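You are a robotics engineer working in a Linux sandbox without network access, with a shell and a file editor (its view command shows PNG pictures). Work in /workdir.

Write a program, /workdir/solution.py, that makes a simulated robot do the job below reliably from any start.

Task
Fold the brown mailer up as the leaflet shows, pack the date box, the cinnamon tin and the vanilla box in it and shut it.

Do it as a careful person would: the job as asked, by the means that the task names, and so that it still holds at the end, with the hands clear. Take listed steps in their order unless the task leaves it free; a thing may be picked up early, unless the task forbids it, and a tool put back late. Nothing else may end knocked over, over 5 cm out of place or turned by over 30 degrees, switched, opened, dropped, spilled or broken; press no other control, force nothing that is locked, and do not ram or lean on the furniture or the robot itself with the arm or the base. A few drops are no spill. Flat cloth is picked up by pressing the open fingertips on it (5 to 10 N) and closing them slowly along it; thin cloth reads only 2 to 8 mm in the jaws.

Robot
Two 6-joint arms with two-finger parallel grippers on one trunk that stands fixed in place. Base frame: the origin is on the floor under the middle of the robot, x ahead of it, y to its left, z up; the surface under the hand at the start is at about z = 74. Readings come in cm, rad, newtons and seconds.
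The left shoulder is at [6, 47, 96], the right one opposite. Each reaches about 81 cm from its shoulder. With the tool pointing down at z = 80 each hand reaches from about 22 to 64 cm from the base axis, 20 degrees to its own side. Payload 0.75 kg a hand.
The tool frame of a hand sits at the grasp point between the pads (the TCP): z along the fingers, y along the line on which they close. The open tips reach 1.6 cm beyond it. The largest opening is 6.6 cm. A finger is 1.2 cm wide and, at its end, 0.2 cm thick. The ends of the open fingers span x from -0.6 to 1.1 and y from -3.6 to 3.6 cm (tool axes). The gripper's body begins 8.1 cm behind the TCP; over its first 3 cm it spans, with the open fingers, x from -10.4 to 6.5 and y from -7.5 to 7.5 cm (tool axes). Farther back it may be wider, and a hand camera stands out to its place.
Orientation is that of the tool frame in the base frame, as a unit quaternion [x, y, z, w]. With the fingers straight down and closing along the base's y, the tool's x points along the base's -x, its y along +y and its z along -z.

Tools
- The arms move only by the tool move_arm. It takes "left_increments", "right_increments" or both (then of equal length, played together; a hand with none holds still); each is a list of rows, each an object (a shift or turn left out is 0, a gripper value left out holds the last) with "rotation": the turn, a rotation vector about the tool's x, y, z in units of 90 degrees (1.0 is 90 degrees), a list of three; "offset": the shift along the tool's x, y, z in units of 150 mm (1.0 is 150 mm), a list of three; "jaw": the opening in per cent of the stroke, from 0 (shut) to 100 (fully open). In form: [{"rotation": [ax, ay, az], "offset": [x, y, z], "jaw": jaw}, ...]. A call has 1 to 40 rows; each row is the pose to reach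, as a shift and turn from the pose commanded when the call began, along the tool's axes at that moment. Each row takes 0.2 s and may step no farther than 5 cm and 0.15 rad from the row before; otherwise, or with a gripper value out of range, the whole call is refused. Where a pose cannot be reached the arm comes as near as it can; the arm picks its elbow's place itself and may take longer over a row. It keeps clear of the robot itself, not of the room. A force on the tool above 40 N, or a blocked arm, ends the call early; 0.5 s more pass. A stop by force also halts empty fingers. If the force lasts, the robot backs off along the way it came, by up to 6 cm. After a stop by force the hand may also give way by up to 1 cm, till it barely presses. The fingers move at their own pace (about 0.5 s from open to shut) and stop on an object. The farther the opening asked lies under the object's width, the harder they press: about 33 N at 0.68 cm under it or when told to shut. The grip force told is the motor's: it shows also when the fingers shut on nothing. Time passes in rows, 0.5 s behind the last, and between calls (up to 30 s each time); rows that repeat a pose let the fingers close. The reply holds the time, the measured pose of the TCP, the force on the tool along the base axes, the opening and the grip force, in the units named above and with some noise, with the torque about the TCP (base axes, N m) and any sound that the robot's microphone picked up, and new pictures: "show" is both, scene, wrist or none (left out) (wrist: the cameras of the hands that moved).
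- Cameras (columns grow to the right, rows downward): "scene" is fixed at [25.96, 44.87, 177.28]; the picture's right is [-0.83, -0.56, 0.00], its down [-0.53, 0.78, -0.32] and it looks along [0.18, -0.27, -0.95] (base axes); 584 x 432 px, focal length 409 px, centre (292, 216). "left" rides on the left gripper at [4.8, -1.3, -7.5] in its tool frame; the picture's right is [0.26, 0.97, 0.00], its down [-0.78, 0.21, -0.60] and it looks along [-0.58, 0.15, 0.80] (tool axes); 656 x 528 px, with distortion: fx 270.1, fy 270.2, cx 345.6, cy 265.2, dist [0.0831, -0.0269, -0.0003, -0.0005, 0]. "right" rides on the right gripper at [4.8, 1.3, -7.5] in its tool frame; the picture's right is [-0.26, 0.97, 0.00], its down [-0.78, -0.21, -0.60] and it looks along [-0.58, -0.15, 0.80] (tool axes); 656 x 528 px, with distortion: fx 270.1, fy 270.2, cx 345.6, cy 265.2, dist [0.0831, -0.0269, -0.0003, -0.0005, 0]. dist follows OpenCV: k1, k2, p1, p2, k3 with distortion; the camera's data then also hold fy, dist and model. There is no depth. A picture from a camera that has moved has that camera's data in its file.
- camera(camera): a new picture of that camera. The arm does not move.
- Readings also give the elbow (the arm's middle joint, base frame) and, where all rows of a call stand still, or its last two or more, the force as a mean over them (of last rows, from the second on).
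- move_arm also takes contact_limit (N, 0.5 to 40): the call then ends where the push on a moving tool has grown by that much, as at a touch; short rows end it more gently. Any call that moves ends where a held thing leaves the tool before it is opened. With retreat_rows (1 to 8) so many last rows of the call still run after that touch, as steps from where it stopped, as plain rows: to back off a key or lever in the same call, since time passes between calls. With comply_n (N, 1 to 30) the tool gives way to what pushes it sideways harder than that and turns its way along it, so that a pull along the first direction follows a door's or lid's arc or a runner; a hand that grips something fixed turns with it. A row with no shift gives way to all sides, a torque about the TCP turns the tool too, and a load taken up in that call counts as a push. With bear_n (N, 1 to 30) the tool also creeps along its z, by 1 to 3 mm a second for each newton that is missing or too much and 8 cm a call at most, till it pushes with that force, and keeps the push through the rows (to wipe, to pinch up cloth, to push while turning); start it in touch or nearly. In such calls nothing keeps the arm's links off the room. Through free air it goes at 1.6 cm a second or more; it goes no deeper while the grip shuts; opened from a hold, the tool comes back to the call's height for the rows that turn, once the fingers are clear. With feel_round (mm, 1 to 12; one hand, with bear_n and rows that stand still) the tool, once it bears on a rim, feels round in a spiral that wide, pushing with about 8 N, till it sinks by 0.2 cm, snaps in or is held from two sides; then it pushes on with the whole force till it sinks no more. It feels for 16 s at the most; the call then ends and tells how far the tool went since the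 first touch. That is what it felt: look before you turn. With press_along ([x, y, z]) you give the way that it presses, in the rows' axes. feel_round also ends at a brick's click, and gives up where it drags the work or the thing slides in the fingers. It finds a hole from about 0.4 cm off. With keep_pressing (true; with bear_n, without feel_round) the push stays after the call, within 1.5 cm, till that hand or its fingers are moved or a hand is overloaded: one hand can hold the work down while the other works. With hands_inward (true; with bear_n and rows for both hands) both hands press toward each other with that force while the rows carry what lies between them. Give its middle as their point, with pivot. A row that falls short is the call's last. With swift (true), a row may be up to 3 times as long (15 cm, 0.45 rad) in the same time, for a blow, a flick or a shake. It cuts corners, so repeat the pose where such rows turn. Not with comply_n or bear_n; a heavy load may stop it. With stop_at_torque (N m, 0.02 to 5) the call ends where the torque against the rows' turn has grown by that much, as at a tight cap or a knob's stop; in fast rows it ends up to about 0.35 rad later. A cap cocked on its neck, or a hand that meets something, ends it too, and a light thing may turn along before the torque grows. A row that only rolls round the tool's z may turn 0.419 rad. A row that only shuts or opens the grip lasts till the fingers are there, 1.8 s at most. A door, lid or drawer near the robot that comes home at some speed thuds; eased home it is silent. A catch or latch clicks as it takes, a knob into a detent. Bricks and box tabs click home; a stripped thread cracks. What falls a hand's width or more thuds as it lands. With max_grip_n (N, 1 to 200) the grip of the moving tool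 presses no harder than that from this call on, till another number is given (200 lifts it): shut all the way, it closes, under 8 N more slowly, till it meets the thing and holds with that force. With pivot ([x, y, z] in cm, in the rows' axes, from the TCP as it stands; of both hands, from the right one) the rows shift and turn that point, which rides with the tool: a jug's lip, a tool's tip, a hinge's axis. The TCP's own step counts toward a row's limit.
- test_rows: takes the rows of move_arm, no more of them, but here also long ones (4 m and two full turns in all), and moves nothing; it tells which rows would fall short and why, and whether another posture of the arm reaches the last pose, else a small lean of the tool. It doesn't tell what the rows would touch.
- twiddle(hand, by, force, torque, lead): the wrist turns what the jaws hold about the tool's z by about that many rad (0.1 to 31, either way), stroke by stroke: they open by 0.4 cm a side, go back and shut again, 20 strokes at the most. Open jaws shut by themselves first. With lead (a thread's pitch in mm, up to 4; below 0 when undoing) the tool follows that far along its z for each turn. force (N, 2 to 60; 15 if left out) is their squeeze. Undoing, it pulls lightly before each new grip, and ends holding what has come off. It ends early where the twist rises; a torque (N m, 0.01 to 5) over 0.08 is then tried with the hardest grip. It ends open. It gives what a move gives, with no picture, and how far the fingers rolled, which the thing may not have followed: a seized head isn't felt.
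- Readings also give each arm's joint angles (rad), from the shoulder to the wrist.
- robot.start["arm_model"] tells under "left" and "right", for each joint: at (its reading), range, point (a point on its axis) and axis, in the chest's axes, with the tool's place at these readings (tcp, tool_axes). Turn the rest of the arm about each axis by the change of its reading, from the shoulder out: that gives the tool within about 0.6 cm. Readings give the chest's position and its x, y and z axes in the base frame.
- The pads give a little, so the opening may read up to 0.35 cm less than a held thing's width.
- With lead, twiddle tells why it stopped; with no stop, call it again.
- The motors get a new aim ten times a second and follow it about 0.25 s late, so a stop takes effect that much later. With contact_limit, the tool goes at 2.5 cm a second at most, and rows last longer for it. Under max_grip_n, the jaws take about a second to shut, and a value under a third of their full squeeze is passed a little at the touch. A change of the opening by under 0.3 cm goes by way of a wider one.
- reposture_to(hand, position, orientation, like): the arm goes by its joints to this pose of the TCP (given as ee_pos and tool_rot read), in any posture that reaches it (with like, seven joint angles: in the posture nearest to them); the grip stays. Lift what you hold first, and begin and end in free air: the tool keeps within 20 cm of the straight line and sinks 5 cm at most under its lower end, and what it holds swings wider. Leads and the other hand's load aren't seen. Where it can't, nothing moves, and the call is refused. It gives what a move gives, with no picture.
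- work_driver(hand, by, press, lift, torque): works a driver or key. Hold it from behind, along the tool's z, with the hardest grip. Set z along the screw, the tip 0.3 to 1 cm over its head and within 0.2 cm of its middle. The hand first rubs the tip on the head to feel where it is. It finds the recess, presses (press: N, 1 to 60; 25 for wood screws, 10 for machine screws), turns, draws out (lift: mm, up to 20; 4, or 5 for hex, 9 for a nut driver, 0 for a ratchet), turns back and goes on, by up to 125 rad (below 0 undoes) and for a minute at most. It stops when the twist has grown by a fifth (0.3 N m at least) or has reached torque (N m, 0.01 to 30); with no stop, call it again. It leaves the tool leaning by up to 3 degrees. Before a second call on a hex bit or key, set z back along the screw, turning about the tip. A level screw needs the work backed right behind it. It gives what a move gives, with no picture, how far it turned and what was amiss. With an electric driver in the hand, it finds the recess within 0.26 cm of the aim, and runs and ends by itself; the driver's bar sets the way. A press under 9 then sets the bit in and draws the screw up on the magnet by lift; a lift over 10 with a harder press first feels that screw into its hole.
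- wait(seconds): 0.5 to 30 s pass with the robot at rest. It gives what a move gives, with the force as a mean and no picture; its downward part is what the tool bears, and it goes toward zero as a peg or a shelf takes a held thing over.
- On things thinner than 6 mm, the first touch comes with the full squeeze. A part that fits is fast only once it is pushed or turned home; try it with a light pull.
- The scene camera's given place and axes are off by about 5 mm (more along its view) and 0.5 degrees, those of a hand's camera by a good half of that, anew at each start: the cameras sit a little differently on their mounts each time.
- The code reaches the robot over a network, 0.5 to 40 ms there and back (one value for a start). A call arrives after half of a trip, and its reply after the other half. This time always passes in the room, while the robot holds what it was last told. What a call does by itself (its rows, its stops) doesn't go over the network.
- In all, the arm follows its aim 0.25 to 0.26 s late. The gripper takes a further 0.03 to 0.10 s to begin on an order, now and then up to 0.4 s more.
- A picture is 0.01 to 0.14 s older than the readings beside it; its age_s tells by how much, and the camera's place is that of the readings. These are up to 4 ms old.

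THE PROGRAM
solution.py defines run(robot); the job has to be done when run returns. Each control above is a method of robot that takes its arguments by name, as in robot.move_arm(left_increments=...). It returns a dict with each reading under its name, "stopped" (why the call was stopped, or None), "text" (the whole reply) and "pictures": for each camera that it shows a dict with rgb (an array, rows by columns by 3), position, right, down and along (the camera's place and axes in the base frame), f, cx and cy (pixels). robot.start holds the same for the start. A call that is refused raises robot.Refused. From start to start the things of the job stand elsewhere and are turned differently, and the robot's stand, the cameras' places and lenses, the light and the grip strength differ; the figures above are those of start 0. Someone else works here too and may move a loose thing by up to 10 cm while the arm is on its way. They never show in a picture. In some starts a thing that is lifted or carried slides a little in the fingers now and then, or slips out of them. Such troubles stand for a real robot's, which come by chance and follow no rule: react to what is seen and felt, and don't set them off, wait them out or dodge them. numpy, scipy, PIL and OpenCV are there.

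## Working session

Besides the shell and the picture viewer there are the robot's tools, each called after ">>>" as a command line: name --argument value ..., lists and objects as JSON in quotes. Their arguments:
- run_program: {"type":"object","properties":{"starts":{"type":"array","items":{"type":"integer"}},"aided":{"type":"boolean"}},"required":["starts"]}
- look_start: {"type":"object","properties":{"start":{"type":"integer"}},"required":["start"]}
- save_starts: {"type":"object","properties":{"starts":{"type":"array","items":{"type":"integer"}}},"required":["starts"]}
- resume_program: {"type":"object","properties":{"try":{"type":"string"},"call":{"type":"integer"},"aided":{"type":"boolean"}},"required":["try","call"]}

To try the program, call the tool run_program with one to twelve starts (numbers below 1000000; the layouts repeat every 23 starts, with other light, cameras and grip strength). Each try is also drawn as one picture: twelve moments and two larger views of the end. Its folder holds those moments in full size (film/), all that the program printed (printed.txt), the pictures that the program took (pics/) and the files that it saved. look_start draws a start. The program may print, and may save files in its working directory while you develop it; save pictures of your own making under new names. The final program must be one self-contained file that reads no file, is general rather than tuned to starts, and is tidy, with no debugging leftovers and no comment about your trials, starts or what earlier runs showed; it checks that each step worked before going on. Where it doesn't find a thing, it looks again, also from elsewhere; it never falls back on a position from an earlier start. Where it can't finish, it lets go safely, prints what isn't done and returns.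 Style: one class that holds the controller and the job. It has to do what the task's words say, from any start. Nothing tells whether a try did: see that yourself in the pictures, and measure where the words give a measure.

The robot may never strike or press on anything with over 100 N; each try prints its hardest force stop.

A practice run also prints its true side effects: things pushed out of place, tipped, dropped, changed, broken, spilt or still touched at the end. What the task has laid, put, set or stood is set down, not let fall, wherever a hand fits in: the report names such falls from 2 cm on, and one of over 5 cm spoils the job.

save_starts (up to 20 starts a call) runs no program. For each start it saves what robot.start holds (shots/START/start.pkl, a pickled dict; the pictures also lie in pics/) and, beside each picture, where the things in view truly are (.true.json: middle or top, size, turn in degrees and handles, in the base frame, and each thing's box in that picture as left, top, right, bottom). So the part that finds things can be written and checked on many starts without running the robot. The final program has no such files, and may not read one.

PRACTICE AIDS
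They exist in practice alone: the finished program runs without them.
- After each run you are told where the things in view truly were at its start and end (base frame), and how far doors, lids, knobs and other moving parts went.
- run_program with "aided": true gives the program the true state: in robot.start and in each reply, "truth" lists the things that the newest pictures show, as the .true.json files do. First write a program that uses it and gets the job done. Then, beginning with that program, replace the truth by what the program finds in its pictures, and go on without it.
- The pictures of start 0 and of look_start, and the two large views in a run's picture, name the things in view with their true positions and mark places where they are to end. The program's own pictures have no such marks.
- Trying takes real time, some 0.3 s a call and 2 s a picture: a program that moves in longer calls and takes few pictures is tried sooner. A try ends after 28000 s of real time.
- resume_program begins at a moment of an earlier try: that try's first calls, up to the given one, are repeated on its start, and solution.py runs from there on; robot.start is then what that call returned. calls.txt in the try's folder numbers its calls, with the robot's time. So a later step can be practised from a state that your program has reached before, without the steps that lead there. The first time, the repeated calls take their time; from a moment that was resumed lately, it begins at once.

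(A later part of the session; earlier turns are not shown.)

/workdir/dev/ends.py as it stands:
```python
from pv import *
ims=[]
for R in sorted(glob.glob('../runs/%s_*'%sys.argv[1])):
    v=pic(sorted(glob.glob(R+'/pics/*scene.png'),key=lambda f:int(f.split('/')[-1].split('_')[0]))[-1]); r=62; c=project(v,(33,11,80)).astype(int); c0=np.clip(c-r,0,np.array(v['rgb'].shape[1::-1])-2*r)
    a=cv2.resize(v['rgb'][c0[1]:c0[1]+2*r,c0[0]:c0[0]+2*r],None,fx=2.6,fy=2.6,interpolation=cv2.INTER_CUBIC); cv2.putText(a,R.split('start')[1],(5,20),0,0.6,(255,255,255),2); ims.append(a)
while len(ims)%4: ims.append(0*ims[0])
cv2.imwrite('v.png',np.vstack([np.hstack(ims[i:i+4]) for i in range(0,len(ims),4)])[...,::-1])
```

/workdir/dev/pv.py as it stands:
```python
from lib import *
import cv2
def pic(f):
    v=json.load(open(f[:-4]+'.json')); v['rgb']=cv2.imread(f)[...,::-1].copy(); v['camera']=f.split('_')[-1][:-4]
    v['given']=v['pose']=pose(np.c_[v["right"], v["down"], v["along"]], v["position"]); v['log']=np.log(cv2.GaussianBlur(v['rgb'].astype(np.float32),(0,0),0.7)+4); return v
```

View /workdir/dev/v.png

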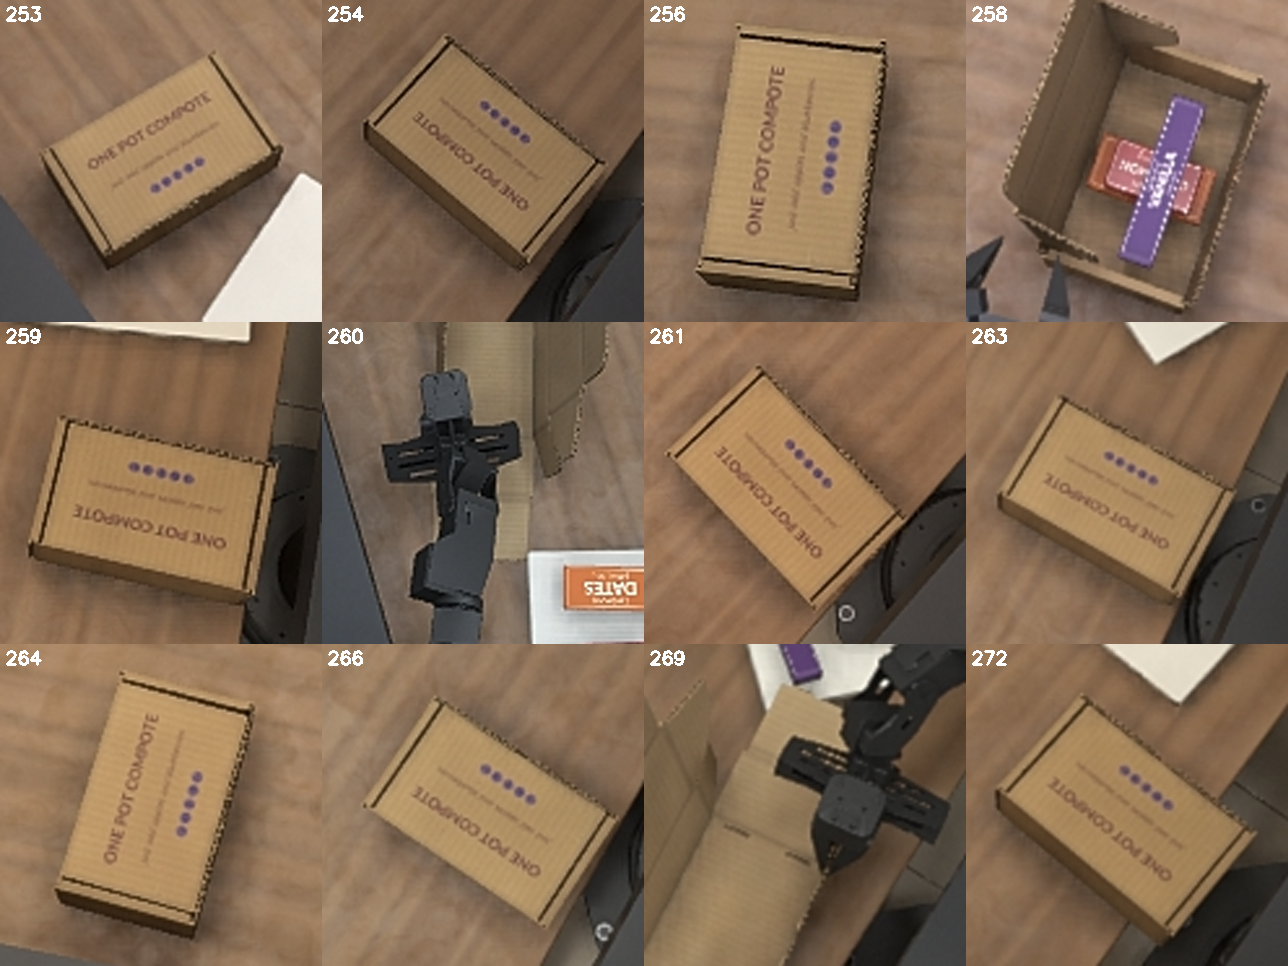

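>>> run_program --starts '[276,278,280,281,283,285,288,291,292,295,297,298]' --aided false

```text
start 276: the program ran to its end; ended at 870 s after 539 calls; force stops 0; side effects: none; picture: runs/088_start276/film.png
truly, at the start (base frame, cm): brown mailer middle [35.3, 30.4, 74.1], turned -91.0 degrees; date box middle [36.7, -4.6, 76.4], turned -166.0 degrees; brown mailer inside top [35.7, 30.4, 74.3], turned -91.0 degrees; cinnamon tin middle [39.3, -12.7, 76.4], turned -162.0 degrees; vanilla box middle [41.6, -20.0, 76.4], turned -159.0 degrees; brown mailer back wall middle [45.1, 30.3, 74.1], turned to -0.0 degrees (shut 90.0, open 0.0); brown mailer right back ear middle [44.8, 17.5, 74.1], turned to 0.0 degrees (shut 90.0, open 0.0); brown mailer right outer wall middle [35.2, 16.4, 74.1], turned to 0.0 degrees (shut 90.0, open 0.0); brown mailer front wall middle [25.6, 30.5, 74.1], turned to 0.0 degrees (shut 90.0, open 0.0); brown mailer lid middle [54.8, 30.2, 74.1], turned to -0.0 degrees (shut 90.0, open 0.0); brown mailer left back ear middle [45.2, 43.0, 74.1], turned to 0.0 degrees (shut 90.0, open 0.0); brown mailer right wall top middle [35.1, 12.4, 74.1], turned to 0.0 degrees (shut 90.0, open 0.0); brown mailer left outer wall middle [35.5, 44.4, 74.1], turned to 0.0 degrees (shut 90.0, open 0.0); brown mailer right front ear middle [25.5, 17.8, 74.1], turned to -0.0 degrees (shut 90.0, open 0.0); brown mailer right lid wing middle [54.6, 18.2, 74.1], turned to 0.0 degrees (shut 90.0, open 0.0); brown mailer left front ear middle [25.8, 43.3, 74.1], turned to -0.0 degrees (shut 90.0, open 0.0)
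truly, at the end (base frame, cm): brown mailer middle [32.9, 12.5, 74.1], turned -5.0 degrees; date box middle [32.7, 12.7, 75.1], turned -96.0 degrees; brown mailer inside top [33.0, 12.9, 74.3], turned -5.0 degrees; cinnamon tin middle [32.8, 12.5, 76.8], turned -96.0 degrees; vanilla box middle [32.6, 12.1, 78.4], turned 174.0 degrees; red napkin middle [60.3, 76.3, 77.5]
truly, parts that move: brown mailer back wall turns from 90 (shut) to 0 (open) degrees: -0 at the start, -0.8 to 92.4 on the way, 91.1 at the end; brown mailer right back ear turns from 90 (shut) to 0 (open) degrees: 0 at the start, -72.7 to 148.7 on the way, 89.6 at the end; brown mailer right outer wall turns from 90 (shut) to 0 (open) degrees: 0 at the start, -5.8 to 90.4 on the way, 89.7 at the end; brown mailer front wall turns from 90 (shut) to 0 (open) degrees: 0 at the start, 0 to 90.3 on the way, 87.3 at the end; brown mailer lid turns from 90 (shut) to 0 (open) degrees: -0 at the start, -6.5 to 91.2 on the way, 91.2 at the end; brown mailer left back ear turns from 90 (shut) to 0 (open) degrees: 0 at the start, -66.2 to 150 on the way, 89.6 at the end; brown mailer right wall top turns from 90 (shut) to 0 (open) degrees: 0 at the start, -1.3 to 98.2 on the way, 81.2 at the end; brown mailer left outer wall turns from 90 (shut) to 0 (open) degrees: 0 at the start, -0.3 to 90.4 on the way, 89.7 at the end
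The mailer is folded, packed and shut.

start 278: the program ran to its end; ended at 796 s after 477 calls; force stops 0; side effects: none; picture: runs/088_start278/film.png
truly, at the start (base frame, cm): brown mailer middle [39.7, 22.7, 74.1], turned -65.0 degrees; date box middle [42.0, -26.4, 76.4], turned -86.0 degrees; brown mailer inside top [40.1, 22.8, 74.3], turned -65.0 degrees; cinnamon tin middle [50.4, -25.3, 76.4], turned -82.0 degrees; vanilla box middle [58.0, -24.3, 76.4], turned -79.0 degrees; brown mailer right front ear middle [36.2, 7.1, 74.1], turned to -0.0 degrees (shut 90.0, open 0.0); brown mailer front wall middle [30.8, 18.6, 74.1], turned to 0.0 degrees (shut 90.0, open 0.0); brown mailer right outer wall middle [45.5, 9.9, 74.1], turned to 0.0 degrees (shut 90.0, open 0.0); brown mailer right wall top middle [47.2, 6.3, 74.1], turned to 0.0 degrees (shut 90.0, open 0.0); brown mailer right inner wall middle [48.8, 2.7, 74.1], turned to 0.0 degrees (shut 90.0, open 0.0); brown mailer right back ear middle [53.8, 15.1, 74.1], turned to 0.0 degrees (shut 90.0, open 0.0); brown mailer left front ear middle [25.6, 30.3, 74.1], turned to -0.0 degrees (shut 90.0, open 0.0); brown mailer back wall middle [48.6, 26.8, 74.1], turned to -0.0 degrees (shut 90.0, open 0.0); brown mailer left outer wall middle [33.9, 35.4, 74.1], turned to 0.0 degrees (shut 90.0, open 0.0); brown mailer left wall top middle [32.3, 39.0, 74.1], turned to 0.0 degrees (shut 90.0, open 0.0); brown mailer left back ear middle [43.2, 38.3, 74.1], turned to 0.0 degrees (shut 90.0, open 0.0)
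truly, at the end (base frame, cm): brown mailer middle [33.3, 12.1, 74.1], turned -6.0 degrees; date box middle [33.1, 12.1, 75.1], turned -96.0 degrees; brown mailer inside top [33.3, 12.5, 74.3], turned -6.0 degrees; vanilla box middle [33.1, 11.4, 78.4], turned 174.0 degrees; red napkin middle [65.3, 66.3, 77.5]
truly, parts that move: brown mailer right front ear turns from 90 (shut) to 0 (open) degrees: -0 at the start, -0 to 151.9 on the way, 89.6 at the end; brown mailer front wall turns from 90 (shut) to 0 (open) degrees: 0 at the start, -0.2 to 90.9 on the way, 88.5 at the end; brown mailer right outer wall turns from 90 (shut) to 0 (open) degrees: 0 at the start, -5.1 to 90.4 on the way, 89.7 at the end; brown mailer right wall top turns from 90 (shut) to 0 (open) degrees: 0 at the start, -1.1 to 98.1 on the way, 81.9 at the end; brown mailer right inner wall turns from 90 (shut) to 0 (open) degrees: 0 at the start, -0.8 to 104.3 on the way, 97.5 at the end; brown mailer right back ear turns from 90 (shut) to 0 (open) degrees: 0 at the start, -72.3 to 150.8 on the way, 89.6 at the end; brown mailer left front ear turns from 90 (shut) to 0 (open) degrees: -0 at the start, -0 to 156.3 on the way, 89.6 at the end; brown mailer back wall turns from 90 (shut) to 0 (open) degrees: -0 at the start, -0.3 to 92.7 on the way, 91.1 at the end
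The mailer is folded, packed and shut.

start 280: the program ran to its end; ended at 813 s after 494 calls; force stops 0; side effects: none; picture: runs/088_start280/film.png
truly, at the start (base frame, cm): brown mailer middle [30.7, 14.4, 74.1], turned -74.0 degrees; date box middle [40.5, -32.4, 76.4], turned -62.0 degrees; brown mailer inside top [31.1, 14.5, 74.3], turned -74.0 degrees; cinnamon tin middle [47.7, -28.0, 76.4], turned -59.0 degrees; vanilla box middle [54.3, -24.0, 76.4], turned -56.0 degrees; brown mailer back wall middle [40.2, 17.1, 74.1], turned to -0.0 degrees (shut 90.0, open 0.0); brown mailer right outer wall middle [34.5, 0.9, 74.1], turned to 0.0 degrees (shut 90.0, open 0.0); brown mailer right back ear middle [43.5, 4.7, 74.1], turned to 0.0 degrees (shut 90.0, open 0.0); brown mailer front wall middle [21.3, 11.8, 74.1], turned to 0.0 degrees (shut 90.0, open 0.0); brown mailer right wall top middle [35.6, -2.9, 74.1], turned to 0.0 degrees (shut 90.0, open 0.0); brown mailer right front ear middle [24.9, -0.5, 74.1], turned to -0.0 degrees (shut 90.0, open 0.0); goods board middle [47.3, -28.3, 74.8], turned -59.0 degrees; brown mailer right inner wall middle [36.6, -6.7, 74.1], turned to 0.0 degrees (shut 90.0, open 0.0); brown mailer lid middle [49.5, 19.6, 74.1], turned to -0.0 degrees (shut 90.0, open 0.0); brown mailer left outer wall middle [27.0, 27.9, 74.1], turned to 0.0 degrees (shut 90.0, open 0.0); brown mailer left back ear middle [36.6, 29.3, 74.1], turned to 0.0 degrees (shut 90.0, open 0.0)
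truly, at the end (base frame, cm): brown mailer middle [33.4, 12.9, 74.1], turned -5.0 degrees; date box middle [33.3, 13.0, 75.1], turned -95.0 degrees; brown mailer inside top [33.5, 13.3, 74.3], turned -5.0 degrees; cinnamon tin middle [33.4, 12.9, 76.8], turned -94.0 degrees; vanilla box middle [33.2, 12.5, 78.4], turned 176.0 degrees; red napkin middle [60.3, 61.2, 77.5]; blue tea towel middle [65.7, 64.4, 75.9]; linen basket middle [67.7, 62.3, 77.2], turned 0.0 degrees; goods board middle [47.3, -28.3, 74.8], turned -59.0 degrees
truly, parts that move: brown mailer back wall turns from 90 (shut) to 0 (open) degrees: -0 at the start, -0.2 to 94.2 on the way, 91.1 at the end; brown mailer right outer wall turns from 90 (shut) to 0 (open) degrees: 0 at the start, -5.1 to 90.4 on the way, 89.7 at the end; brown mailer right back ear turns from 90 (shut) to 0 (open) degrees: 0 at the start, -72.5 to 147.5 on the way, 89.6 at the end; brown mailer front wall turns from 90 (shut) to 0 (open) degrees: 0 at the start, 0 to 91.9 on the way, 89.3 at the end; brown mailer right wall top turns from 90 (shut) to 0 (open) degrees: 0 at the start, -1.1 to 99.5 on the way, 80.2 at the end; brown mailer right front ear turns from 90 (shut) to 0 (open) degrees: -0 at the start, -0 to 152.8 on the way, 89.6 at the end; brown mailer right inner wall turns from 90 (shut) to 0 (open) degrees: 0 at the start, -0.8 to 110.3 on the way, 99.2 at the end; brown mailer lid turns from 90 (shut) to 0 (open) degrees: -0 at the start, -5.6 to 91.2 on the way, 91.2 at the end
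The mailer is folded, packed and shut.

start 281: the program ran to its end; ended at 844 s after 507 calls; force stops 0; side effects: none; picture: runs/088_start281/film.png
truly, at the start (base frame, cm): brown mailer middle [36.3, 28.6, 74.1], turned -66.0 degrees; date box middle [59.5, -12.3, 76.4], turned 81.0 degrees; brown mailer inside top [36.7, 28.8, 74.3], turned -66.0 degrees; cinnamon tin middle [51.0, -11.4, 76.4], turned 84.0 degrees; vanilla box middle [43.4, -10.7, 76.4], turned 87.0 degrees; brown mailer back wall middle [45.3, 32.5, 74.1], turned to -0.0 degrees (shut 90.0, open 0.0); brown mailer lid middle [54.1, 36.4, 74.1], turned to -0.0 degrees (shut 90.0, open 0.0); brown mailer right back ear middle [50.3, 20.8, 74.1], turned to 0.0 degrees (shut 90.0, open 0.0); brown mailer left back ear middle [40.1, 44.2, 74.1], turned to 0.0 degrees (shut 90.0, open 0.0); brown mailer right lid wing middle [58.9, 25.4, 74.1], turned to 0.0 degrees (shut 90.0, open 0.0); brown mailer left lid wing middle [49.4, 47.3, 74.1], turned to 0.0 degrees (shut 90.0, open 0.0); brown mailer tuck flap middle [62.6, 40.1, 74.1], turned to -0.0 degrees (shut 90.0, open 0.0); brown mailer right outer wall middle [41.9, 15.8, 74.1], turned to 0.0 degrees (shut 90.0, open 0.0); brown mailer left outer wall middle [30.7, 41.5, 74.1], turned to 0.0 degrees (shut 90.0, open 0.0); brown mailer right wall top middle [43.5, 12.1, 74.1], turned to 0.0 degrees (shut 90.0, open 0.0); brown mailer front wall middle [27.3, 24.7, 74.1], turned to 0.0 degrees (shut 90.0, open 0.0)
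truly, at the end (base frame, cm): brown mailer middle [33.8, 12.4, 74.1], turned -5.0 degrees; date box middle [33.3, 12.9, 75.1], turned 85.0 degrees; brown mailer inside top [33.8, 12.8, 74.3], turned -5.0 degrees; vanilla box middle [32.9, 12.5, 78.4], turned -4.0 degrees; red napkin middle [60.3, 71.3, 77.5]; blue tea towel middle [65.6, 74.4, 75.9]
truly, parts that move: brown mailer back wall turns from 90 (shut) to 0 (open) degrees: -0 at the start, -0.3 to 161 on the way, 91.1 at the end; brown mailer lid turns from 90 (shut) to 0 (open) degrees: -0 at the start, -6.7 to 91.2 on the way, 91.2 at the end; brown mailer right back ear turns from 90 (shut) to 0 (open) degrees: 0 at the start, -74.3 to 150.3 on the way, 89.6 at the end; brown mailer left back ear turns from 90 (shut) to 0 (open) degrees: 0 at the start, -67.9 to 139.2 on the way, 89.6 at the end; brown mailer right lid wing turns from 90 (shut) to 0 (open) degrees: 0 at the start, 0 to 158.9 on the way, 94.7 at the end; brown mailer left lid wing turns from 90 (shut) to 0 (open) degrees: 0 at the start, 0 to 148.5 on the way, 89.2 at the end; brown mailer tuck flap turns from 90 (shut) to 0 (open) degrees: -0 at the start, -0 to 106.7 on the way, 88.5 at the end; brown mailer right outer wall turns from 90 (shut) to 0 (open) degrees: 0 at the start, -5.4 to 90.5 on the way, 89.7 at the end
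The mailer is folded, packed and shut.

start 283: the program ran to its end; ended at 807 s after 482 calls; force stops 0; side effects: none; picture: runs/088_start283/film.png
truly, at the start (base frame, cm): brown mailer middle [27.4, 32.5, 74.1], turned -93.0 degrees; date box middle [42.8, -5.3, 76.4], turned 164.0 degrees; brown mailer inside top [27.8, 32.4, 74.3], turned -93.0 degrees; cinnamon tin middle [40.9, -13.6, 76.4], turned 167.0 degrees; vanilla box middle [39.2, -21.1, 76.4], turned 170.0 degrees; goods board middle [41.0, -13.1, 74.8], turned 167.0 degrees; brown mailer right inner wall middle [26.4, 10.6, 74.1], turned to 0.0 degrees (shut 90.0, open 0.0); brown mailer lid middle [46.8, 31.6, 74.1], turned to -0.0 degrees (shut 90.0, open 0.0); brown mailer back wall middle [37.2, 32.0, 74.1], turned to -0.0 degrees (shut 90.0, open 0.0); brown mailer right wall top middle [26.6, 14.5, 74.1], turned to 0.0 degrees (shut 90.0, open 0.0); brown mailer right lid wing middle [46.3, 19.6, 74.1], turned to 0.0 degrees (shut 90.0, open 0.0); brown mailer tuck flap middle [56.1, 31.2, 74.1], turned to -0.0 degrees (shut 90.0, open 0.0); brown mailer right back ear middle [36.5, 19.3, 74.1], turned to 0.0 degrees (shut 90.0, open 0.0); brown mailer left lid wing middle [47.4, 43.5, 74.1], turned to 0.0 degrees (shut 90.0, open 0.0); brown mailer right outer wall middle [26.8, 18.5, 74.1], turned to 0.0 degrees (shut 90.0, open 0.0); brown mailer left back ear middle [37.7, 44.8, 74.1], turned to 0.0 degrees (shut 90.0, open 0.0)
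truly, at the end (base frame, cm): brown mailer middle [33.3, 11.6, 74.1], turned -4.0 degrees; date box middle [33.2, 11.4, 75.1], turned -94.0 degrees; brown mailer inside top [33.3, 12.0, 74.3], turned -4.0 degrees; cinnamon tin middle [33.2, 11.4, 76.8], turned 86.0 degrees; vanilla box middle [33.4, 11.0, 78.4], turned -4.0 degrees; red napkin middle [60.3, 76.2, 77.5]
truly, parts that move: brown mailer right inner wall turns from 90 (shut) to 0 (open) degrees: 0 at the start, -0.8 to 110 on the way, 98.7 at the end; brown mailer lid turns from 90 (shut) to 0 (open) degrees: -0 at the start, -6.4 to 91.2 on the way, 91.2 at the end; brown mailer back wall turns from 90 (shut) to 0 (open) degrees: -0 at the start, -0.4 to 92.7 on the way, 91.1 at the end; brown mailer right wall top turns from 90 (shut) to 0 (open) degrees: 0 at the start, -1 to 98.8 on the way, 80.7 at the end; brown mailer right lid wing turns from 90 (shut) to 0 (open) degrees: 0 at the start, 0 to 162 on the way, 96.6 at the end; brown mailer tuck flap turns from 90 (shut) to 0 (open) degrees: -0 at the start, -0.8 to 109.7 on the way, 88.5 at the end; brown mailer right back ear turns from 90 (shut) to 0 (open) degrees: 0 at the start, -72 to 151 on the way, 89.6 at the end; brown mailer left lid wing turns from 90 (shut) to 0 (open) degrees: 0 at the start, 0 to 145.4 on the way, 89.2 at the end
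The mailer is folded, packed and shut.

start 285: the program ran to its end; ended at 810 s after 475 calls; force stops 0; side effects: none; picture: runs/088_start285/film.png
truly, at the start (base frame, cm): brown mailer middle [38.4, 31.9, 74.1], turned -92.0 degrees; date box middle [35.1, -21.4, 76.4], turned -4.0 degrees; brown mailer inside top [38.8, 31.8, 74.3], turned -92.0 degrees; cinnamon tin middle [35.1, -12.9, 76.4], turned 0.0 degrees; vanilla box middle [35.2, -5.2, 76.4], turned 3.0 degrees; goods board middle [35.1, -13.4, 74.8], turned 0.0 degrees; brown mailer right outer wall middle [37.8, 17.9, 74.1], turned to 0.0 degrees (shut 90.0, open 0.0); brown mailer right front ear middle [28.2, 19.5, 74.1], turned to -0.0 degrees (shut 90.0, open 0.0); brown mailer right wall top middle [37.7, 13.9, 74.1], turned to 0.0 degrees (shut 90.0, open 0.0); brown mailer front wall middle [28.6, 32.3, 74.1], turned to 0.0 degrees (shut 90.0, open 0.0); brown mailer right inner wall middle [37.5, 10.0, 74.1], turned to 0.0 degrees (shut 90.0, open 0.0); brown mailer right back ear middle [47.5, 18.7, 74.1], turned to 0.0 degrees (shut 90.0, open 0.0); brown mailer back wall middle [48.2, 31.5, 74.1], turned to -0.0 degrees (shut 90.0, open 0.0); brown mailer left front ear middle [29.2, 45.0, 74.1], turned to -0.0 degrees (shut 90.0, open 0.0); brown mailer right lid wing middle [57.3, 19.2, 74.1], turned to 0.0 degrees (shut 90.0, open 0.0); brown mailer left outer wall middle [38.9, 45.9, 74.1], turned to 0.0 degrees (shut 90.0, open 0.0)
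truly, at the end (base frame, cm): brown mailer middle [33.9, 12.2, 74.1], turned -3.0 degrees; date box middle [33.6, 12.2, 75.1], turned -93.0 degrees; brown mailer inside top [34.0, 12.6, 74.3], turned -3.0 degrees; cinnamon tin middle [33.8, 12.2, 76.8], turned -92.0 degrees; vanilla box middle [33.6, 12.0, 78.4], turned -2.0 degrees; red napkin middle [65.3, 76.3, 77.5]
truly, parts that move: brown mailer right outer wall turns from 90 (shut) to 0 (open) degrees: 0 at the start, -6.6 to 90.4 on the way, 89.7 at the end; brown mailer right front ear turns from 90 (shut) to 0 (open) degrees: -0 at the start, -0 to 156.5 on the way, 89.6 at the end; brown mailer right wall top turns from 90 (shut) to 0 (open) degrees: 0 at the start, -1.2 to 98.2 on the way, 80.7 at the end; brown mailer front wall turns from 90 (shut) to 0 (open) degrees: 0 at the start, 0 to 90.9 on the way, 89.3 at the end; brown mailer right inner wall turns from 90 (shut) to 0 (open) degrees: 0 at the start, -0.9 to 110.2 on the way, 98.7 at the end; brown mailer right back ear turns from 90 (shut) to 0 (open) degrees: 0 at the start, -73.7 to 149.6 on the way, 89.6 at the end; brown mailer back wall turns from 90 (shut) to 0 (open) degrees: -0 at the start, -0.3 to 92.4 on the way, 91.1 at the end; brown mailer left front ear turns from 90 (shut) to 0 (open) degrees: -0 at the start, -0 to 159.1 on the way, 89.6 at the end
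The mailer is folded, packed and shut.

start 288: the program ran to its end; ended at 808 s after 481 calls; force stops 0; side effects: none; picture: runs/088_start288/film.png
truly, at the start (base frame, cm): brown mailer middle [34.3, 24.9, 74.1], turned -87.0 degrees; date box middle [47.7, -20.0, 76.4], turned 67.0 degrees; brown mailer inside top [34.7, 24.9, 74.3], turned -87.0 degrees; cinnamon tin middle [39.7, -17.1, 76.4], turned 70.0 degrees; vanilla box middle [32.4, -14.5, 76.4], turned 74.0 degrees; brown mailer back wall middle [44.1, 25.5, 74.1], turned to -0.0 degrees (shut 90.0, open 0.0); brown mailer right back ear middle [44.7, 12.7, 74.1], turned to 0.0 degrees (shut 90.0, open 0.0); brown mailer lid middle [53.7, 26.1, 74.1], turned to -0.0 degrees (shut 90.0, open 0.0); brown mailer right outer wall middle [35.1, 10.9, 74.1], turned to 0.0 degrees (shut 90.0, open 0.0); brown mailer left back ear middle [43.2, 38.2, 74.1], turned to 0.0 degrees (shut 90.0, open 0.0); brown mailer right lid wing middle [54.4, 14.1, 74.1], turned to 0.0 degrees (shut 90.0, open 0.0); brown mailer front wall middle [24.6, 24.3, 74.1], turned to 0.0 degrees (shut 90.0, open 0.0); brown mailer right wall top middle [35.4, 7.0, 74.1], turned to 0.0 degrees (shut 90.0, open 0.0); brown mailer left outer wall middle [33.5, 38.9, 74.1], turned to 0.0 degrees (shut 90.0, open 0.0); brown mailer left lid wing middle [53.0, 38.0, 74.1], turned to 0.0 degrees (shut 90.0, open 0.0); brown mailer right front ear middle [25.4, 11.6, 74.1], turned to -0.0 degrees (shut 90.0, open 0.0)
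truly, at the end (base frame, cm): brown mailer middle [32.7, 12.1, 74.1], turned -3.0 degrees; date box middle [32.6, 12.3, 75.1], turned 87.0 degrees; brown mailer inside top [32.7, 12.5, 74.3], turned -3.0 degrees; cinnamon tin middle [32.6, 12.5, 76.8], turned 88.0 degrees; vanilla box middle [32.6, 11.9, 78.4], turned -3.0 degrees; red napkin middle [65.3, 66.2, 77.5]
truly, parts that move: brown mailer back wall turns from 90 (shut) to 0 (open) degrees: -0 at the start, -0.1 to 158.9 on the way, 91.1 at the end; brown mailer right back ear turns from 90 (shut) to 0 (open) degrees: 0 at the start, -67.7 to 147.4 on the way, 89.6 at the end; brown mailer lid turns from 90 (shut) to 0 (open) degrees: -0 at the start, -6.4 to 91.2 on the way, 91.2 at the end; brown mailer right outer wall turns from 90 (shut) to 0 (open) degrees: 0 at the start, -4.4 to 90.4 on the way, 89.7 at the end; brown mailer left back ear turns from 90 (shut) to 0 (open) degrees: 0 at the start, -63.3 to 147.9 on the way, 89.6 at the end; brown mailer right lid wing turns from 90 (shut) to 0 (open) degrees: 0 at the start, 0 to 156.9 on the way, 93.5 at the end; brown mailer front wall turns from 90 (shut) to 0 (open) degrees: 0 at the start, 0 to 90.5 on the way, 89.3 at the end; brown mailer right wall top turns from 90 (shut) to 0 (open) degrees: 0 at the start, -1.1 to 97.6 on the way, 80.1 at the end
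The mailer is folded, packed and shut.

start 291: the program ran to its end; ended at 816 s after 491 calls; force stops 0; side effects: none; picture: runs/088_start291/film.png
truly, at the start (base frame, cm): brown mailer middle [44.4, 27.6, 74.1], turned -32.0 degrees; date box middle [35.4, -25.3, 76.4], turned -2.0 degrees; brown mailer inside top [44.6, 28.0, 74.3], turned -32.0 degrees; cinnamon tin middle [35.2, -16.8, 76.4], turned 1.0 degrees; vanilla box middle [35.0, -9.1, 76.4], turned 4.0 degrees; goods board middle [35.2, -17.3, 74.8], turned 1.0 degrees; brown mailer front wall middle [39.3, 19.3, 74.1], turned to 0.0 degrees (shut 90.0, open 0.0); brown mailer left outer wall middle [32.5, 35.0, 74.1], turned to 0.0 degrees (shut 90.0, open 0.0); brown mailer back wall middle [49.5, 36.0, 74.1], turned to -0.0 degrees (shut 90.0, open 0.0); brown mailer left front ear middle [28.4, 26.1, 74.1], turned to -0.0 degrees (shut 90.0, open 0.0); brown mailer left back ear middle [38.6, 42.6, 74.1], turned to 0.0 degrees (shut 90.0, open 0.0); brown mailer left wall top middle [29.1, 37.1, 74.1], turned to 0.0 degrees (shut 90.0, open 0.0); brown mailer right outer wall middle [56.3, 20.3, 74.1], turned to 0.0 degrees (shut 90.0, open 0.0); brown mailer right front ear middle [50.2, 12.7, 74.1], turned to -0.0 degrees (shut 90.0, open 0.0); brown mailer left inner wall middle [25.7, 39.1, 74.1], turned to 0.0 degrees (shut 90.0, open 0.0); brown mailer right back ear middle [60.3, 29.2, 74.1], turned to 0.0 degrees (shut 90.0, open 0.0)
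truly, at the end (base frame, cm): brown mailer middle [33.7, 12.0, 74.1], turned -3.0 degrees; date box middle [33.3, 12.0, 75.1], turned -93.0 degrees; brown mailer inside top [33.7, 12.4, 74.3], turned -3.0 degrees; cinnamon tin middle [33.3, 11.8, 76.8], turned -93.0 degrees; vanilla box middle [33.3, 11.5, 78.4], turned -3.0 degrees; red napkin middle [60.3, 71.2, 77.5]; blue tea towel middle [65.7, 74.4, 75.9]
truly, parts that move: brown mailer front wall turns from 90 (shut) to 0 (open) degrees: 0 at the start, 0 to 90 on the way, 86.7 at the end; brown mailer left outer wall turns from 90 (shut) to 0 (open) degrees: 0 at the start, -0.5 to 90.4 on the way, 89.7 at the end; brown mailer back wall turns from 90 (shut) to 0 (open) degrees: -0 at the start, -0 to 92.5 on the way, 91.1 at the end; brown mailer left front ear turns from 90 (shut) to 0 (open) degrees: -0 at the start, -0 to 162.5 on the way, 89.8 at the end; brown mailer left back ear turns from 90 (shut) to 0 (open) degrees: 0 at the start, -65 to 149 on the way, 89.6 at the end; brown mailer left wall top turns from 90 (shut) to 0 (open) degrees: 0 at the start, 0 to 98.2 on the way, 82.1 at the end; brown mailer right outer wall turns from 90 (shut) to 0 (open) degrees: 0 at the start, -5.1 to 90.4 on the way, 89.7 at the end; brown mailer right front ear turns from 90 (shut) to 0 (open) degrees: -0 at the start, -0 to 160.3 on the way, 89.7 at the end
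The mailer is folded, packed and shut.

start 292: the program ran to its end; ended at 820 s after 495 calls; force stops 0; side effects: none; picture: runs/088_start292/film.png
truly, at the start (base frame, cm): brown mailer middle [34.4, 32.0, 74.1], turned -114.0 degrees; date box middle [34.6, -19.7, 76.4], turned -46.0 degrees; brown mailer inside top [34.8, 31.9, 74.3], turned -114.0 degrees; cinnamon tin middle [40.3, -13.4, 76.4], turned -42.0 degrees; vanilla box middle [45.5, -7.7, 76.4], turned -39.0 degrees; goods board middle [40.0, -13.8, 74.8], turned -42.0 degrees; brown mailer back wall middle [43.4, 28.1, 74.1], turned to -0.0 degrees (shut 90.0, open 0.0); brown mailer right inner wall middle [25.7, 11.9, 74.1], turned to 0.0 degrees (shut 90.0, open 0.0); brown mailer left back ear middle [48.4, 39.9, 74.1], turned to 0.0 degrees (shut 90.0, open 0.0); brown mailer right back ear middle [38.2, 16.5, 74.1], turned to 0.0 degrees (shut 90.0, open 0.0); brown mailer left outer wall middle [40.0, 44.9, 74.1], turned to 0.0 degrees (shut 90.0, open 0.0); brown mailer lid middle [52.3, 24.2, 74.1], turned to -0.0 degrees (shut 90.0, open 0.0); brown mailer front wall middle [25.5, 35.9, 74.1], turned to 0.0 degrees (shut 90.0, open 0.0); brown mailer right wall top middle [27.2, 15.5, 74.1], turned to 0.0 degrees (shut 90.0, open 0.0); brown mailer right outer wall middle [28.8, 19.2, 74.1], turned to 0.0 degrees (shut 90.0, open 0.0); brown mailer right lid wing middle [47.5, 13.3, 74.1], turned to 0.0 degrees (shut 90.0, open 0.0)
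truly, at the end (base frame, cm): brown mailer middle [32.3, 13.2, 74.1], turned -3.0 degrees; date box middle [32.1, 13.0, 75.1], turned -93.0 degrees; brown mailer inside top [32.4, 13.6, 74.3], turned -3.0 degrees; cinnamon tin middle [32.0, 12.6, 76.8], turned -93.0 degrees; vanilla box middle [31.9, 12.5, 78.4], turned 177.0 degrees; red napkin middle [65.3, 76.2, 77.5]
truly, parts that move: brown mailer back wall turns from 90 (shut) to 0 (open) degrees: -0 at the start, -0.4 to 92.6 on the way, 91 at the end; brown mailer right inner wall turns from 90 (shut) to 0 (open) degrees: 0 at the start, -1 to 102 on the way, 96.2 at the end; brown mailer left back ear turns from 90 (shut) to 0 (open) degrees: 0 at the start, -66.2 to 152.9 on the way, 89.6 at the end; brown mailer right back ear turns from 90 (shut) to 0 (open) degrees: 0 at the start, -72.9 to 148.5 on the way, 89.6 at the end; brown mailer left outer wall turns from 90 (shut) to 0 (open) degrees: 0 at the start, -0.3 to 90.4 on the way, 89.7 at the end; brown mailer lid turns from 90 (shut) to 0 (open) degrees: -0 at the start, -6.3 to 91.2 on the way, 91.2 at the end; brown mailer front wall turns from 90 (shut) to 0 (open) degrees: 0 at the start, 0 to 90.1 on the way, 89.1 at the end; brown mailer right wall top turns from 90 (shut) to 0 (open) degrees: 0 at the start, -1.3 to 98.7 on the way, 83.2 at the end
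Trouble in getting the vanilla box packed: the vanilla box is not in the hand
The mailer is folded, packed and shut.

start 295: the program ran to its end; ended at 829 s after 490 calls; force stops 0; side effects: none; picture: runs/088_start295/film.png
truly, at the start (base frame, cm): brown mailer middle [37.5, 28.7, 74.1], turned -90.0 degrees; date box middle [44.6, -7.0, 76.4], turned 172.0 degrees; brown mailer inside top [37.9, 28.7, 74.3], turned -90.0 degrees; cinnamon tin middle [43.9, -15.5, 76.4], turned 175.0 degrees; vanilla box middle [43.3, -23.1, 76.4], turned 179.0 degrees; goods board middle [44.0, -15.0, 74.8], turned 175.0 degrees; brown mailer back wall middle [47.3, 28.6, 74.1], turned to -0.0 degrees (shut 90.0, open 0.0); brown mailer right inner wall middle [37.4, 6.8, 74.1], turned to 0.0 degrees (shut 90.0, open 0.0); brown mailer front wall middle [27.7, 28.7, 74.1], turned to 0.0 degrees (shut 90.0, open 0.0); brown mailer right outer wall middle [37.4, 14.7, 74.1], turned to 0.0 degrees (shut 90.0, open 0.0); brown mailer right back ear middle [47.1, 15.8, 74.1], turned to 0.0 degrees (shut 90.0, open 0.0); brown mailer left outer wall middle [37.6, 42.7, 74.1], turned to 0.0 degrees (shut 90.0, open 0.0); brown mailer left back ear middle [47.3, 41.4, 74.1], turned to 0.0 degrees (shut 90.0, open 0.0); brown mailer right wall top middle [37.4, 10.7, 74.1], turned to 0.0 degrees (shut 90.0, open 0.0); brown mailer lid middle [57.0, 28.5, 74.1], turned to -0.0 degrees (shut 90.0, open 0.0); brown mailer right front ear middle [27.8, 16.0, 74.1], turned to 0.0 degrees (shut 90.0, open 0.0)
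truly, at the end (base frame, cm): brown mailer middle [33.6, 12.6, 74.1], turned -2.0 degrees; date box middle [33.4, 12.5, 75.1], turned -92.0 degrees; brown mailer inside top [33.6, 13.0, 74.3], turned -2.0 degrees; cinnamon tin middle [33.4, 12.9, 76.8], turned 89.0 degrees; vanilla box middle [33.4, 12.2, 78.4], turned -2.0 degrees
truly, parts that move: brown mailer back wall turns from 90 (shut) to 0 (open) degrees: -0 at the start, -0.2 to 97.9 on the way, 91 at the end; brown mailer right inner wall turns from 90 (shut) to 0 (open) degrees: 0 at the start, -1.2 to 111.3 on the way, 98.8 at the end; brown mailer front wall turns from 90 (shut) to 0 (open) degrees: 0 at the start, 0 to 90.9 on the way, 88.9 at the end; brown mailer right outer wall turns from 90 (shut) to 0 (open) degrees: 0 at the start, -5.4 to 90.4 on the way, 89.7 at the end; brown mailer right back ear turns from 90 (shut) to 0 (open) degrees: 0 at the start, -71.9 to 150.3 on the way, 89.6 at the end; brown mailer left outer wall turns from 90 (shut) to 0 (open) degrees: 0 at the start, -0.3 to 90.4 on the way, 89.7 at the end; brown mailer left back ear turns from 90 (shut) to 0 (open) degrees: 0 at the start, -65.6 to 150.4 on the way, 89.6 at the end; brown mailer right wall top turns from 90 (shut) to 0 (open) degrees: 0 at the start, -1.4 to 98.8 on the way, 80.5 at the end
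The mailer is folded, packed and shut.

start 297: the program ran to its end; ended at 801 s after 477 calls; force stops 0; side effects: none; picture: runs/088_start297/film.png
truly, at the start (base frame, cm): brown mailer middle [49.8, 30.7, 74.1], turned 6.0 degrees; date box middle [42.3, -9.3, 76.4], turned 150.0 degrees; brown mailer inside top [49.8, 31.1, 74.3], turned 6.0 degrees; cinnamon tin middle [38.5, -16.9, 76.4], turned 154.0 degrees; vanilla box middle [35.0, -23.8, 76.4], turned 157.0 degrees; goods board middle [38.7, -16.4, 74.8], turned 153.0 degrees; brown mailer left outer wall middle [35.9, 29.3, 74.1], turned to 0.0 degrees (shut 90.0, open 0.0); brown mailer left front ear middle [38.1, 19.8, 74.1], turned to -0.0 degrees (shut 90.0, open 0.0); brown mailer front wall middle [50.8, 21.0, 74.1], turned to 0.0 degrees (shut 90.0, open 0.0); brown mailer left wall top middle [31.9, 28.9, 74.1], turned to 0.0 degrees (shut 90.0, open 0.0); brown mailer left back ear middle [36.2, 39.1, 74.1], turned to 0.0 degrees (shut 90.0, open 0.0); brown mailer left inner wall middle [28.0, 28.6, 74.1], turned to 0.0 degrees (shut 90.0, open 0.0); brown mailer back wall middle [48.9, 40.5, 74.1], turned to -0.0 degrees (shut 90.0, open 0.0); brown mailer right front ear middle [63.5, 22.4, 74.1], turned to -0.0 degrees (shut 90.0, open 0.0); brown mailer right outer wall middle [63.8, 32.1, 74.1], turned to 0.0 degrees (shut 90.0, open 0.0); brown mailer left lid wing middle [36.0, 48.9, 74.1], turned to 0.0 degrees (shut 90.0, open 0.0)
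truly, at the end (base frame, cm): brown mailer middle [33.7, 12.4, 74.1], turned -3.0 degrees; date box middle [33.5, 12.3, 75.1], turned 86.0 degrees; brown mailer inside top [33.7, 12.8, 74.3], turned -3.0 degrees; cinnamon tin middle [33.6, 12.4, 76.8], turned 85.0 degrees; vanilla box middle [33.7, 12.1, 78.4], turned -4.0 degrees; red napkin middle [65.4, 71.2, 77.5]
truly, parts that move: brown mailer left outer wall turns from 90 (shut) to 0 (open) degrees: 0 at the start, -0.4 to 90.4 on the way, 89.7 at the end; brown mailer left front ear turns from 90 (shut) to 0 (open) degrees: -0 at the start, -0 to 163.3 on the way, 89.7 at the end; brown mailer front wall turns from 90 (shut) to 0 (open) degrees: 0 at the start, -0.1 to 90.2 on the way, 89.3 at the end; brown mailer left wall top turns from 90 (shut) to 0 (open) degrees: 0 at the start, 0 to 98.2 on the way, 81.9 at the end; brown mailer left back ear turns from 90 (shut) to 0 (open) degrees: 0 at the start, -66.5 to 146.6 on the way, 89.6 at the end; brown mailer left inner wall turns from 90 (shut) to 0 (open) degrees: 0 at the start, 0 to 107.7 on the way, 97.5 at the end; brown mailer back wall turns from 90 (shut) to 0 (open) degrees: -0 at the start, -0.6 to 93.2 on the way, 91.1 at the end; brown mailer right front ear turns from 90 (shut) to 0 (open) degrees: -0 at the start, -0 to 157.9 on the way, 89.6 at the end
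The mailer is folded, packed and shut.

start 298: the program ran to its end; ended at 790 s after 475 calls; force stops 0; side effects: none; picture: runs/088_start298/film.png
truly, at the start (base frame, cm): brown mailer middle [33.1, 22.1, 74.1], turned -86.0 degrees; date box middle [44.7, -27.6, 76.4], turned -55.0 degrees; brown mailer inside top [33.5, 22.1, 74.3], turned -86.0 degrees; cinnamon tin middle [51.4, -22.3, 76.4], turned -51.0 degrees; vanilla box middle [57.4, -17.4, 76.4], turned -48.0 degrees; brown mailer right outer wall middle [34.2, 8.1, 74.1], turned to 0.0 degrees (shut 90.0, open 0.0); brown mailer right front ear middle [24.4, 8.7, 74.1], turned to 0.0 degrees (shut 90.0, open 0.0); brown mailer front wall middle [23.4, 21.4, 74.1], turned to 0.0 degrees (shut 90.0, open 0.0); brown mailer right wall top middle [34.5, 4.2, 74.1], turned to 0.0 degrees (shut 90.0, open 0.0); brown mailer right back ear middle [43.7, 10.1, 74.1], turned to 0.0 degrees (shut 90.0, open 0.0); brown mailer back wall middle [42.9, 22.8, 74.1], turned to -0.0 degrees (shut 90.0, open 0.0); brown mailer right inner wall middle [34.7, 0.3, 74.1], turned to 0.0 degrees (shut 90.0, open 0.0); brown mailer left outer wall middle [32.1, 36.1, 74.1], turned to 0.0 degrees (shut 90.0, open 0.0); brown mailer left front ear middle [22.6, 34.1, 74.1], turned to -0.0 degrees (shut 90.0, open 0.0); brown mailer right lid wing middle [53.4, 11.6, 74.1], turned to 0.0 degrees (shut 90.0, open 0.0); brown mailer lid middle [52.5, 23.5, 74.1], turned to -0.0 degrees (shut 90.0, open 0.0)
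truly, at the end (base frame, cm): brown mailer middle [33.8, 12.8, 74.1], turned -5.0 degrees; date box middle [33.6, 12.6, 75.1], turned -95.0 degrees; brown mailer inside top [33.9, 13.2, 74.3], turned -5.0 degrees; cinnamon tin middle [33.9, 13.0, 76.8], turned -95.0 degrees; vanilla box middle [34.1, 12.3, 78.4], turned -5.0 degrees; red napkin middle [65.3, 66.2, 77.5]
truly, parts that move: brown mailer right outer wall turns from 90 (shut) to 0 (open) degrees: 0 at the start, -6.8 to 90.3 on the way, 89.7 at the end; brown mailer right front ear turns from 90 (shut) to 0 (open) degrees: 0 at the start, 0 to 150.2 on the way, 89.5 at the end; brown mailer front wall turns from 90 (shut) to 0 (open) degrees: 0 at the start, 0 to 90.7 on the way, 85.9 at the end; brown mailer right wall top turns from 90 (shut) to 0 (open) degrees: 0 at the start, -1.1 to 98.5 on the way, 81 at the end; brown mailer right back ear turns from 90 (shut) to 0 (open) degrees: 0 at the start, -73 to 150.1 on the way, 89.6 at the end; brown mailer back wall turns from 90 (shut) to 0 (open) degrees: -0 at the start, -0.1 to 93.5 on the way, 91 at the end; brown mailer right inner wall turns from 90 (shut) to 0 (open) degrees: 0 at the start, -0.8 to 106.2 on the way, 98.4 at the end; brown mailer left outer wall turns from 90 (shut) to 0 (open) degrees: 0 at the start, -0.2 to 90.4 on the way, 89.7 at the end
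The mailer is folded, packed and shut.
```

```bash
cd /workdir/dev; python3 ends.py 088; cp v.png v1.png; sed 's/)))\[-1\]); r=62/)))[-8]); r=62/; s/\[0\]))\[-1\])/[0]))[-8])/' ends.py > ends2.py; python3 ends2.py 088; cp ../solution.py final_088.py
```

```text
(no output)
```

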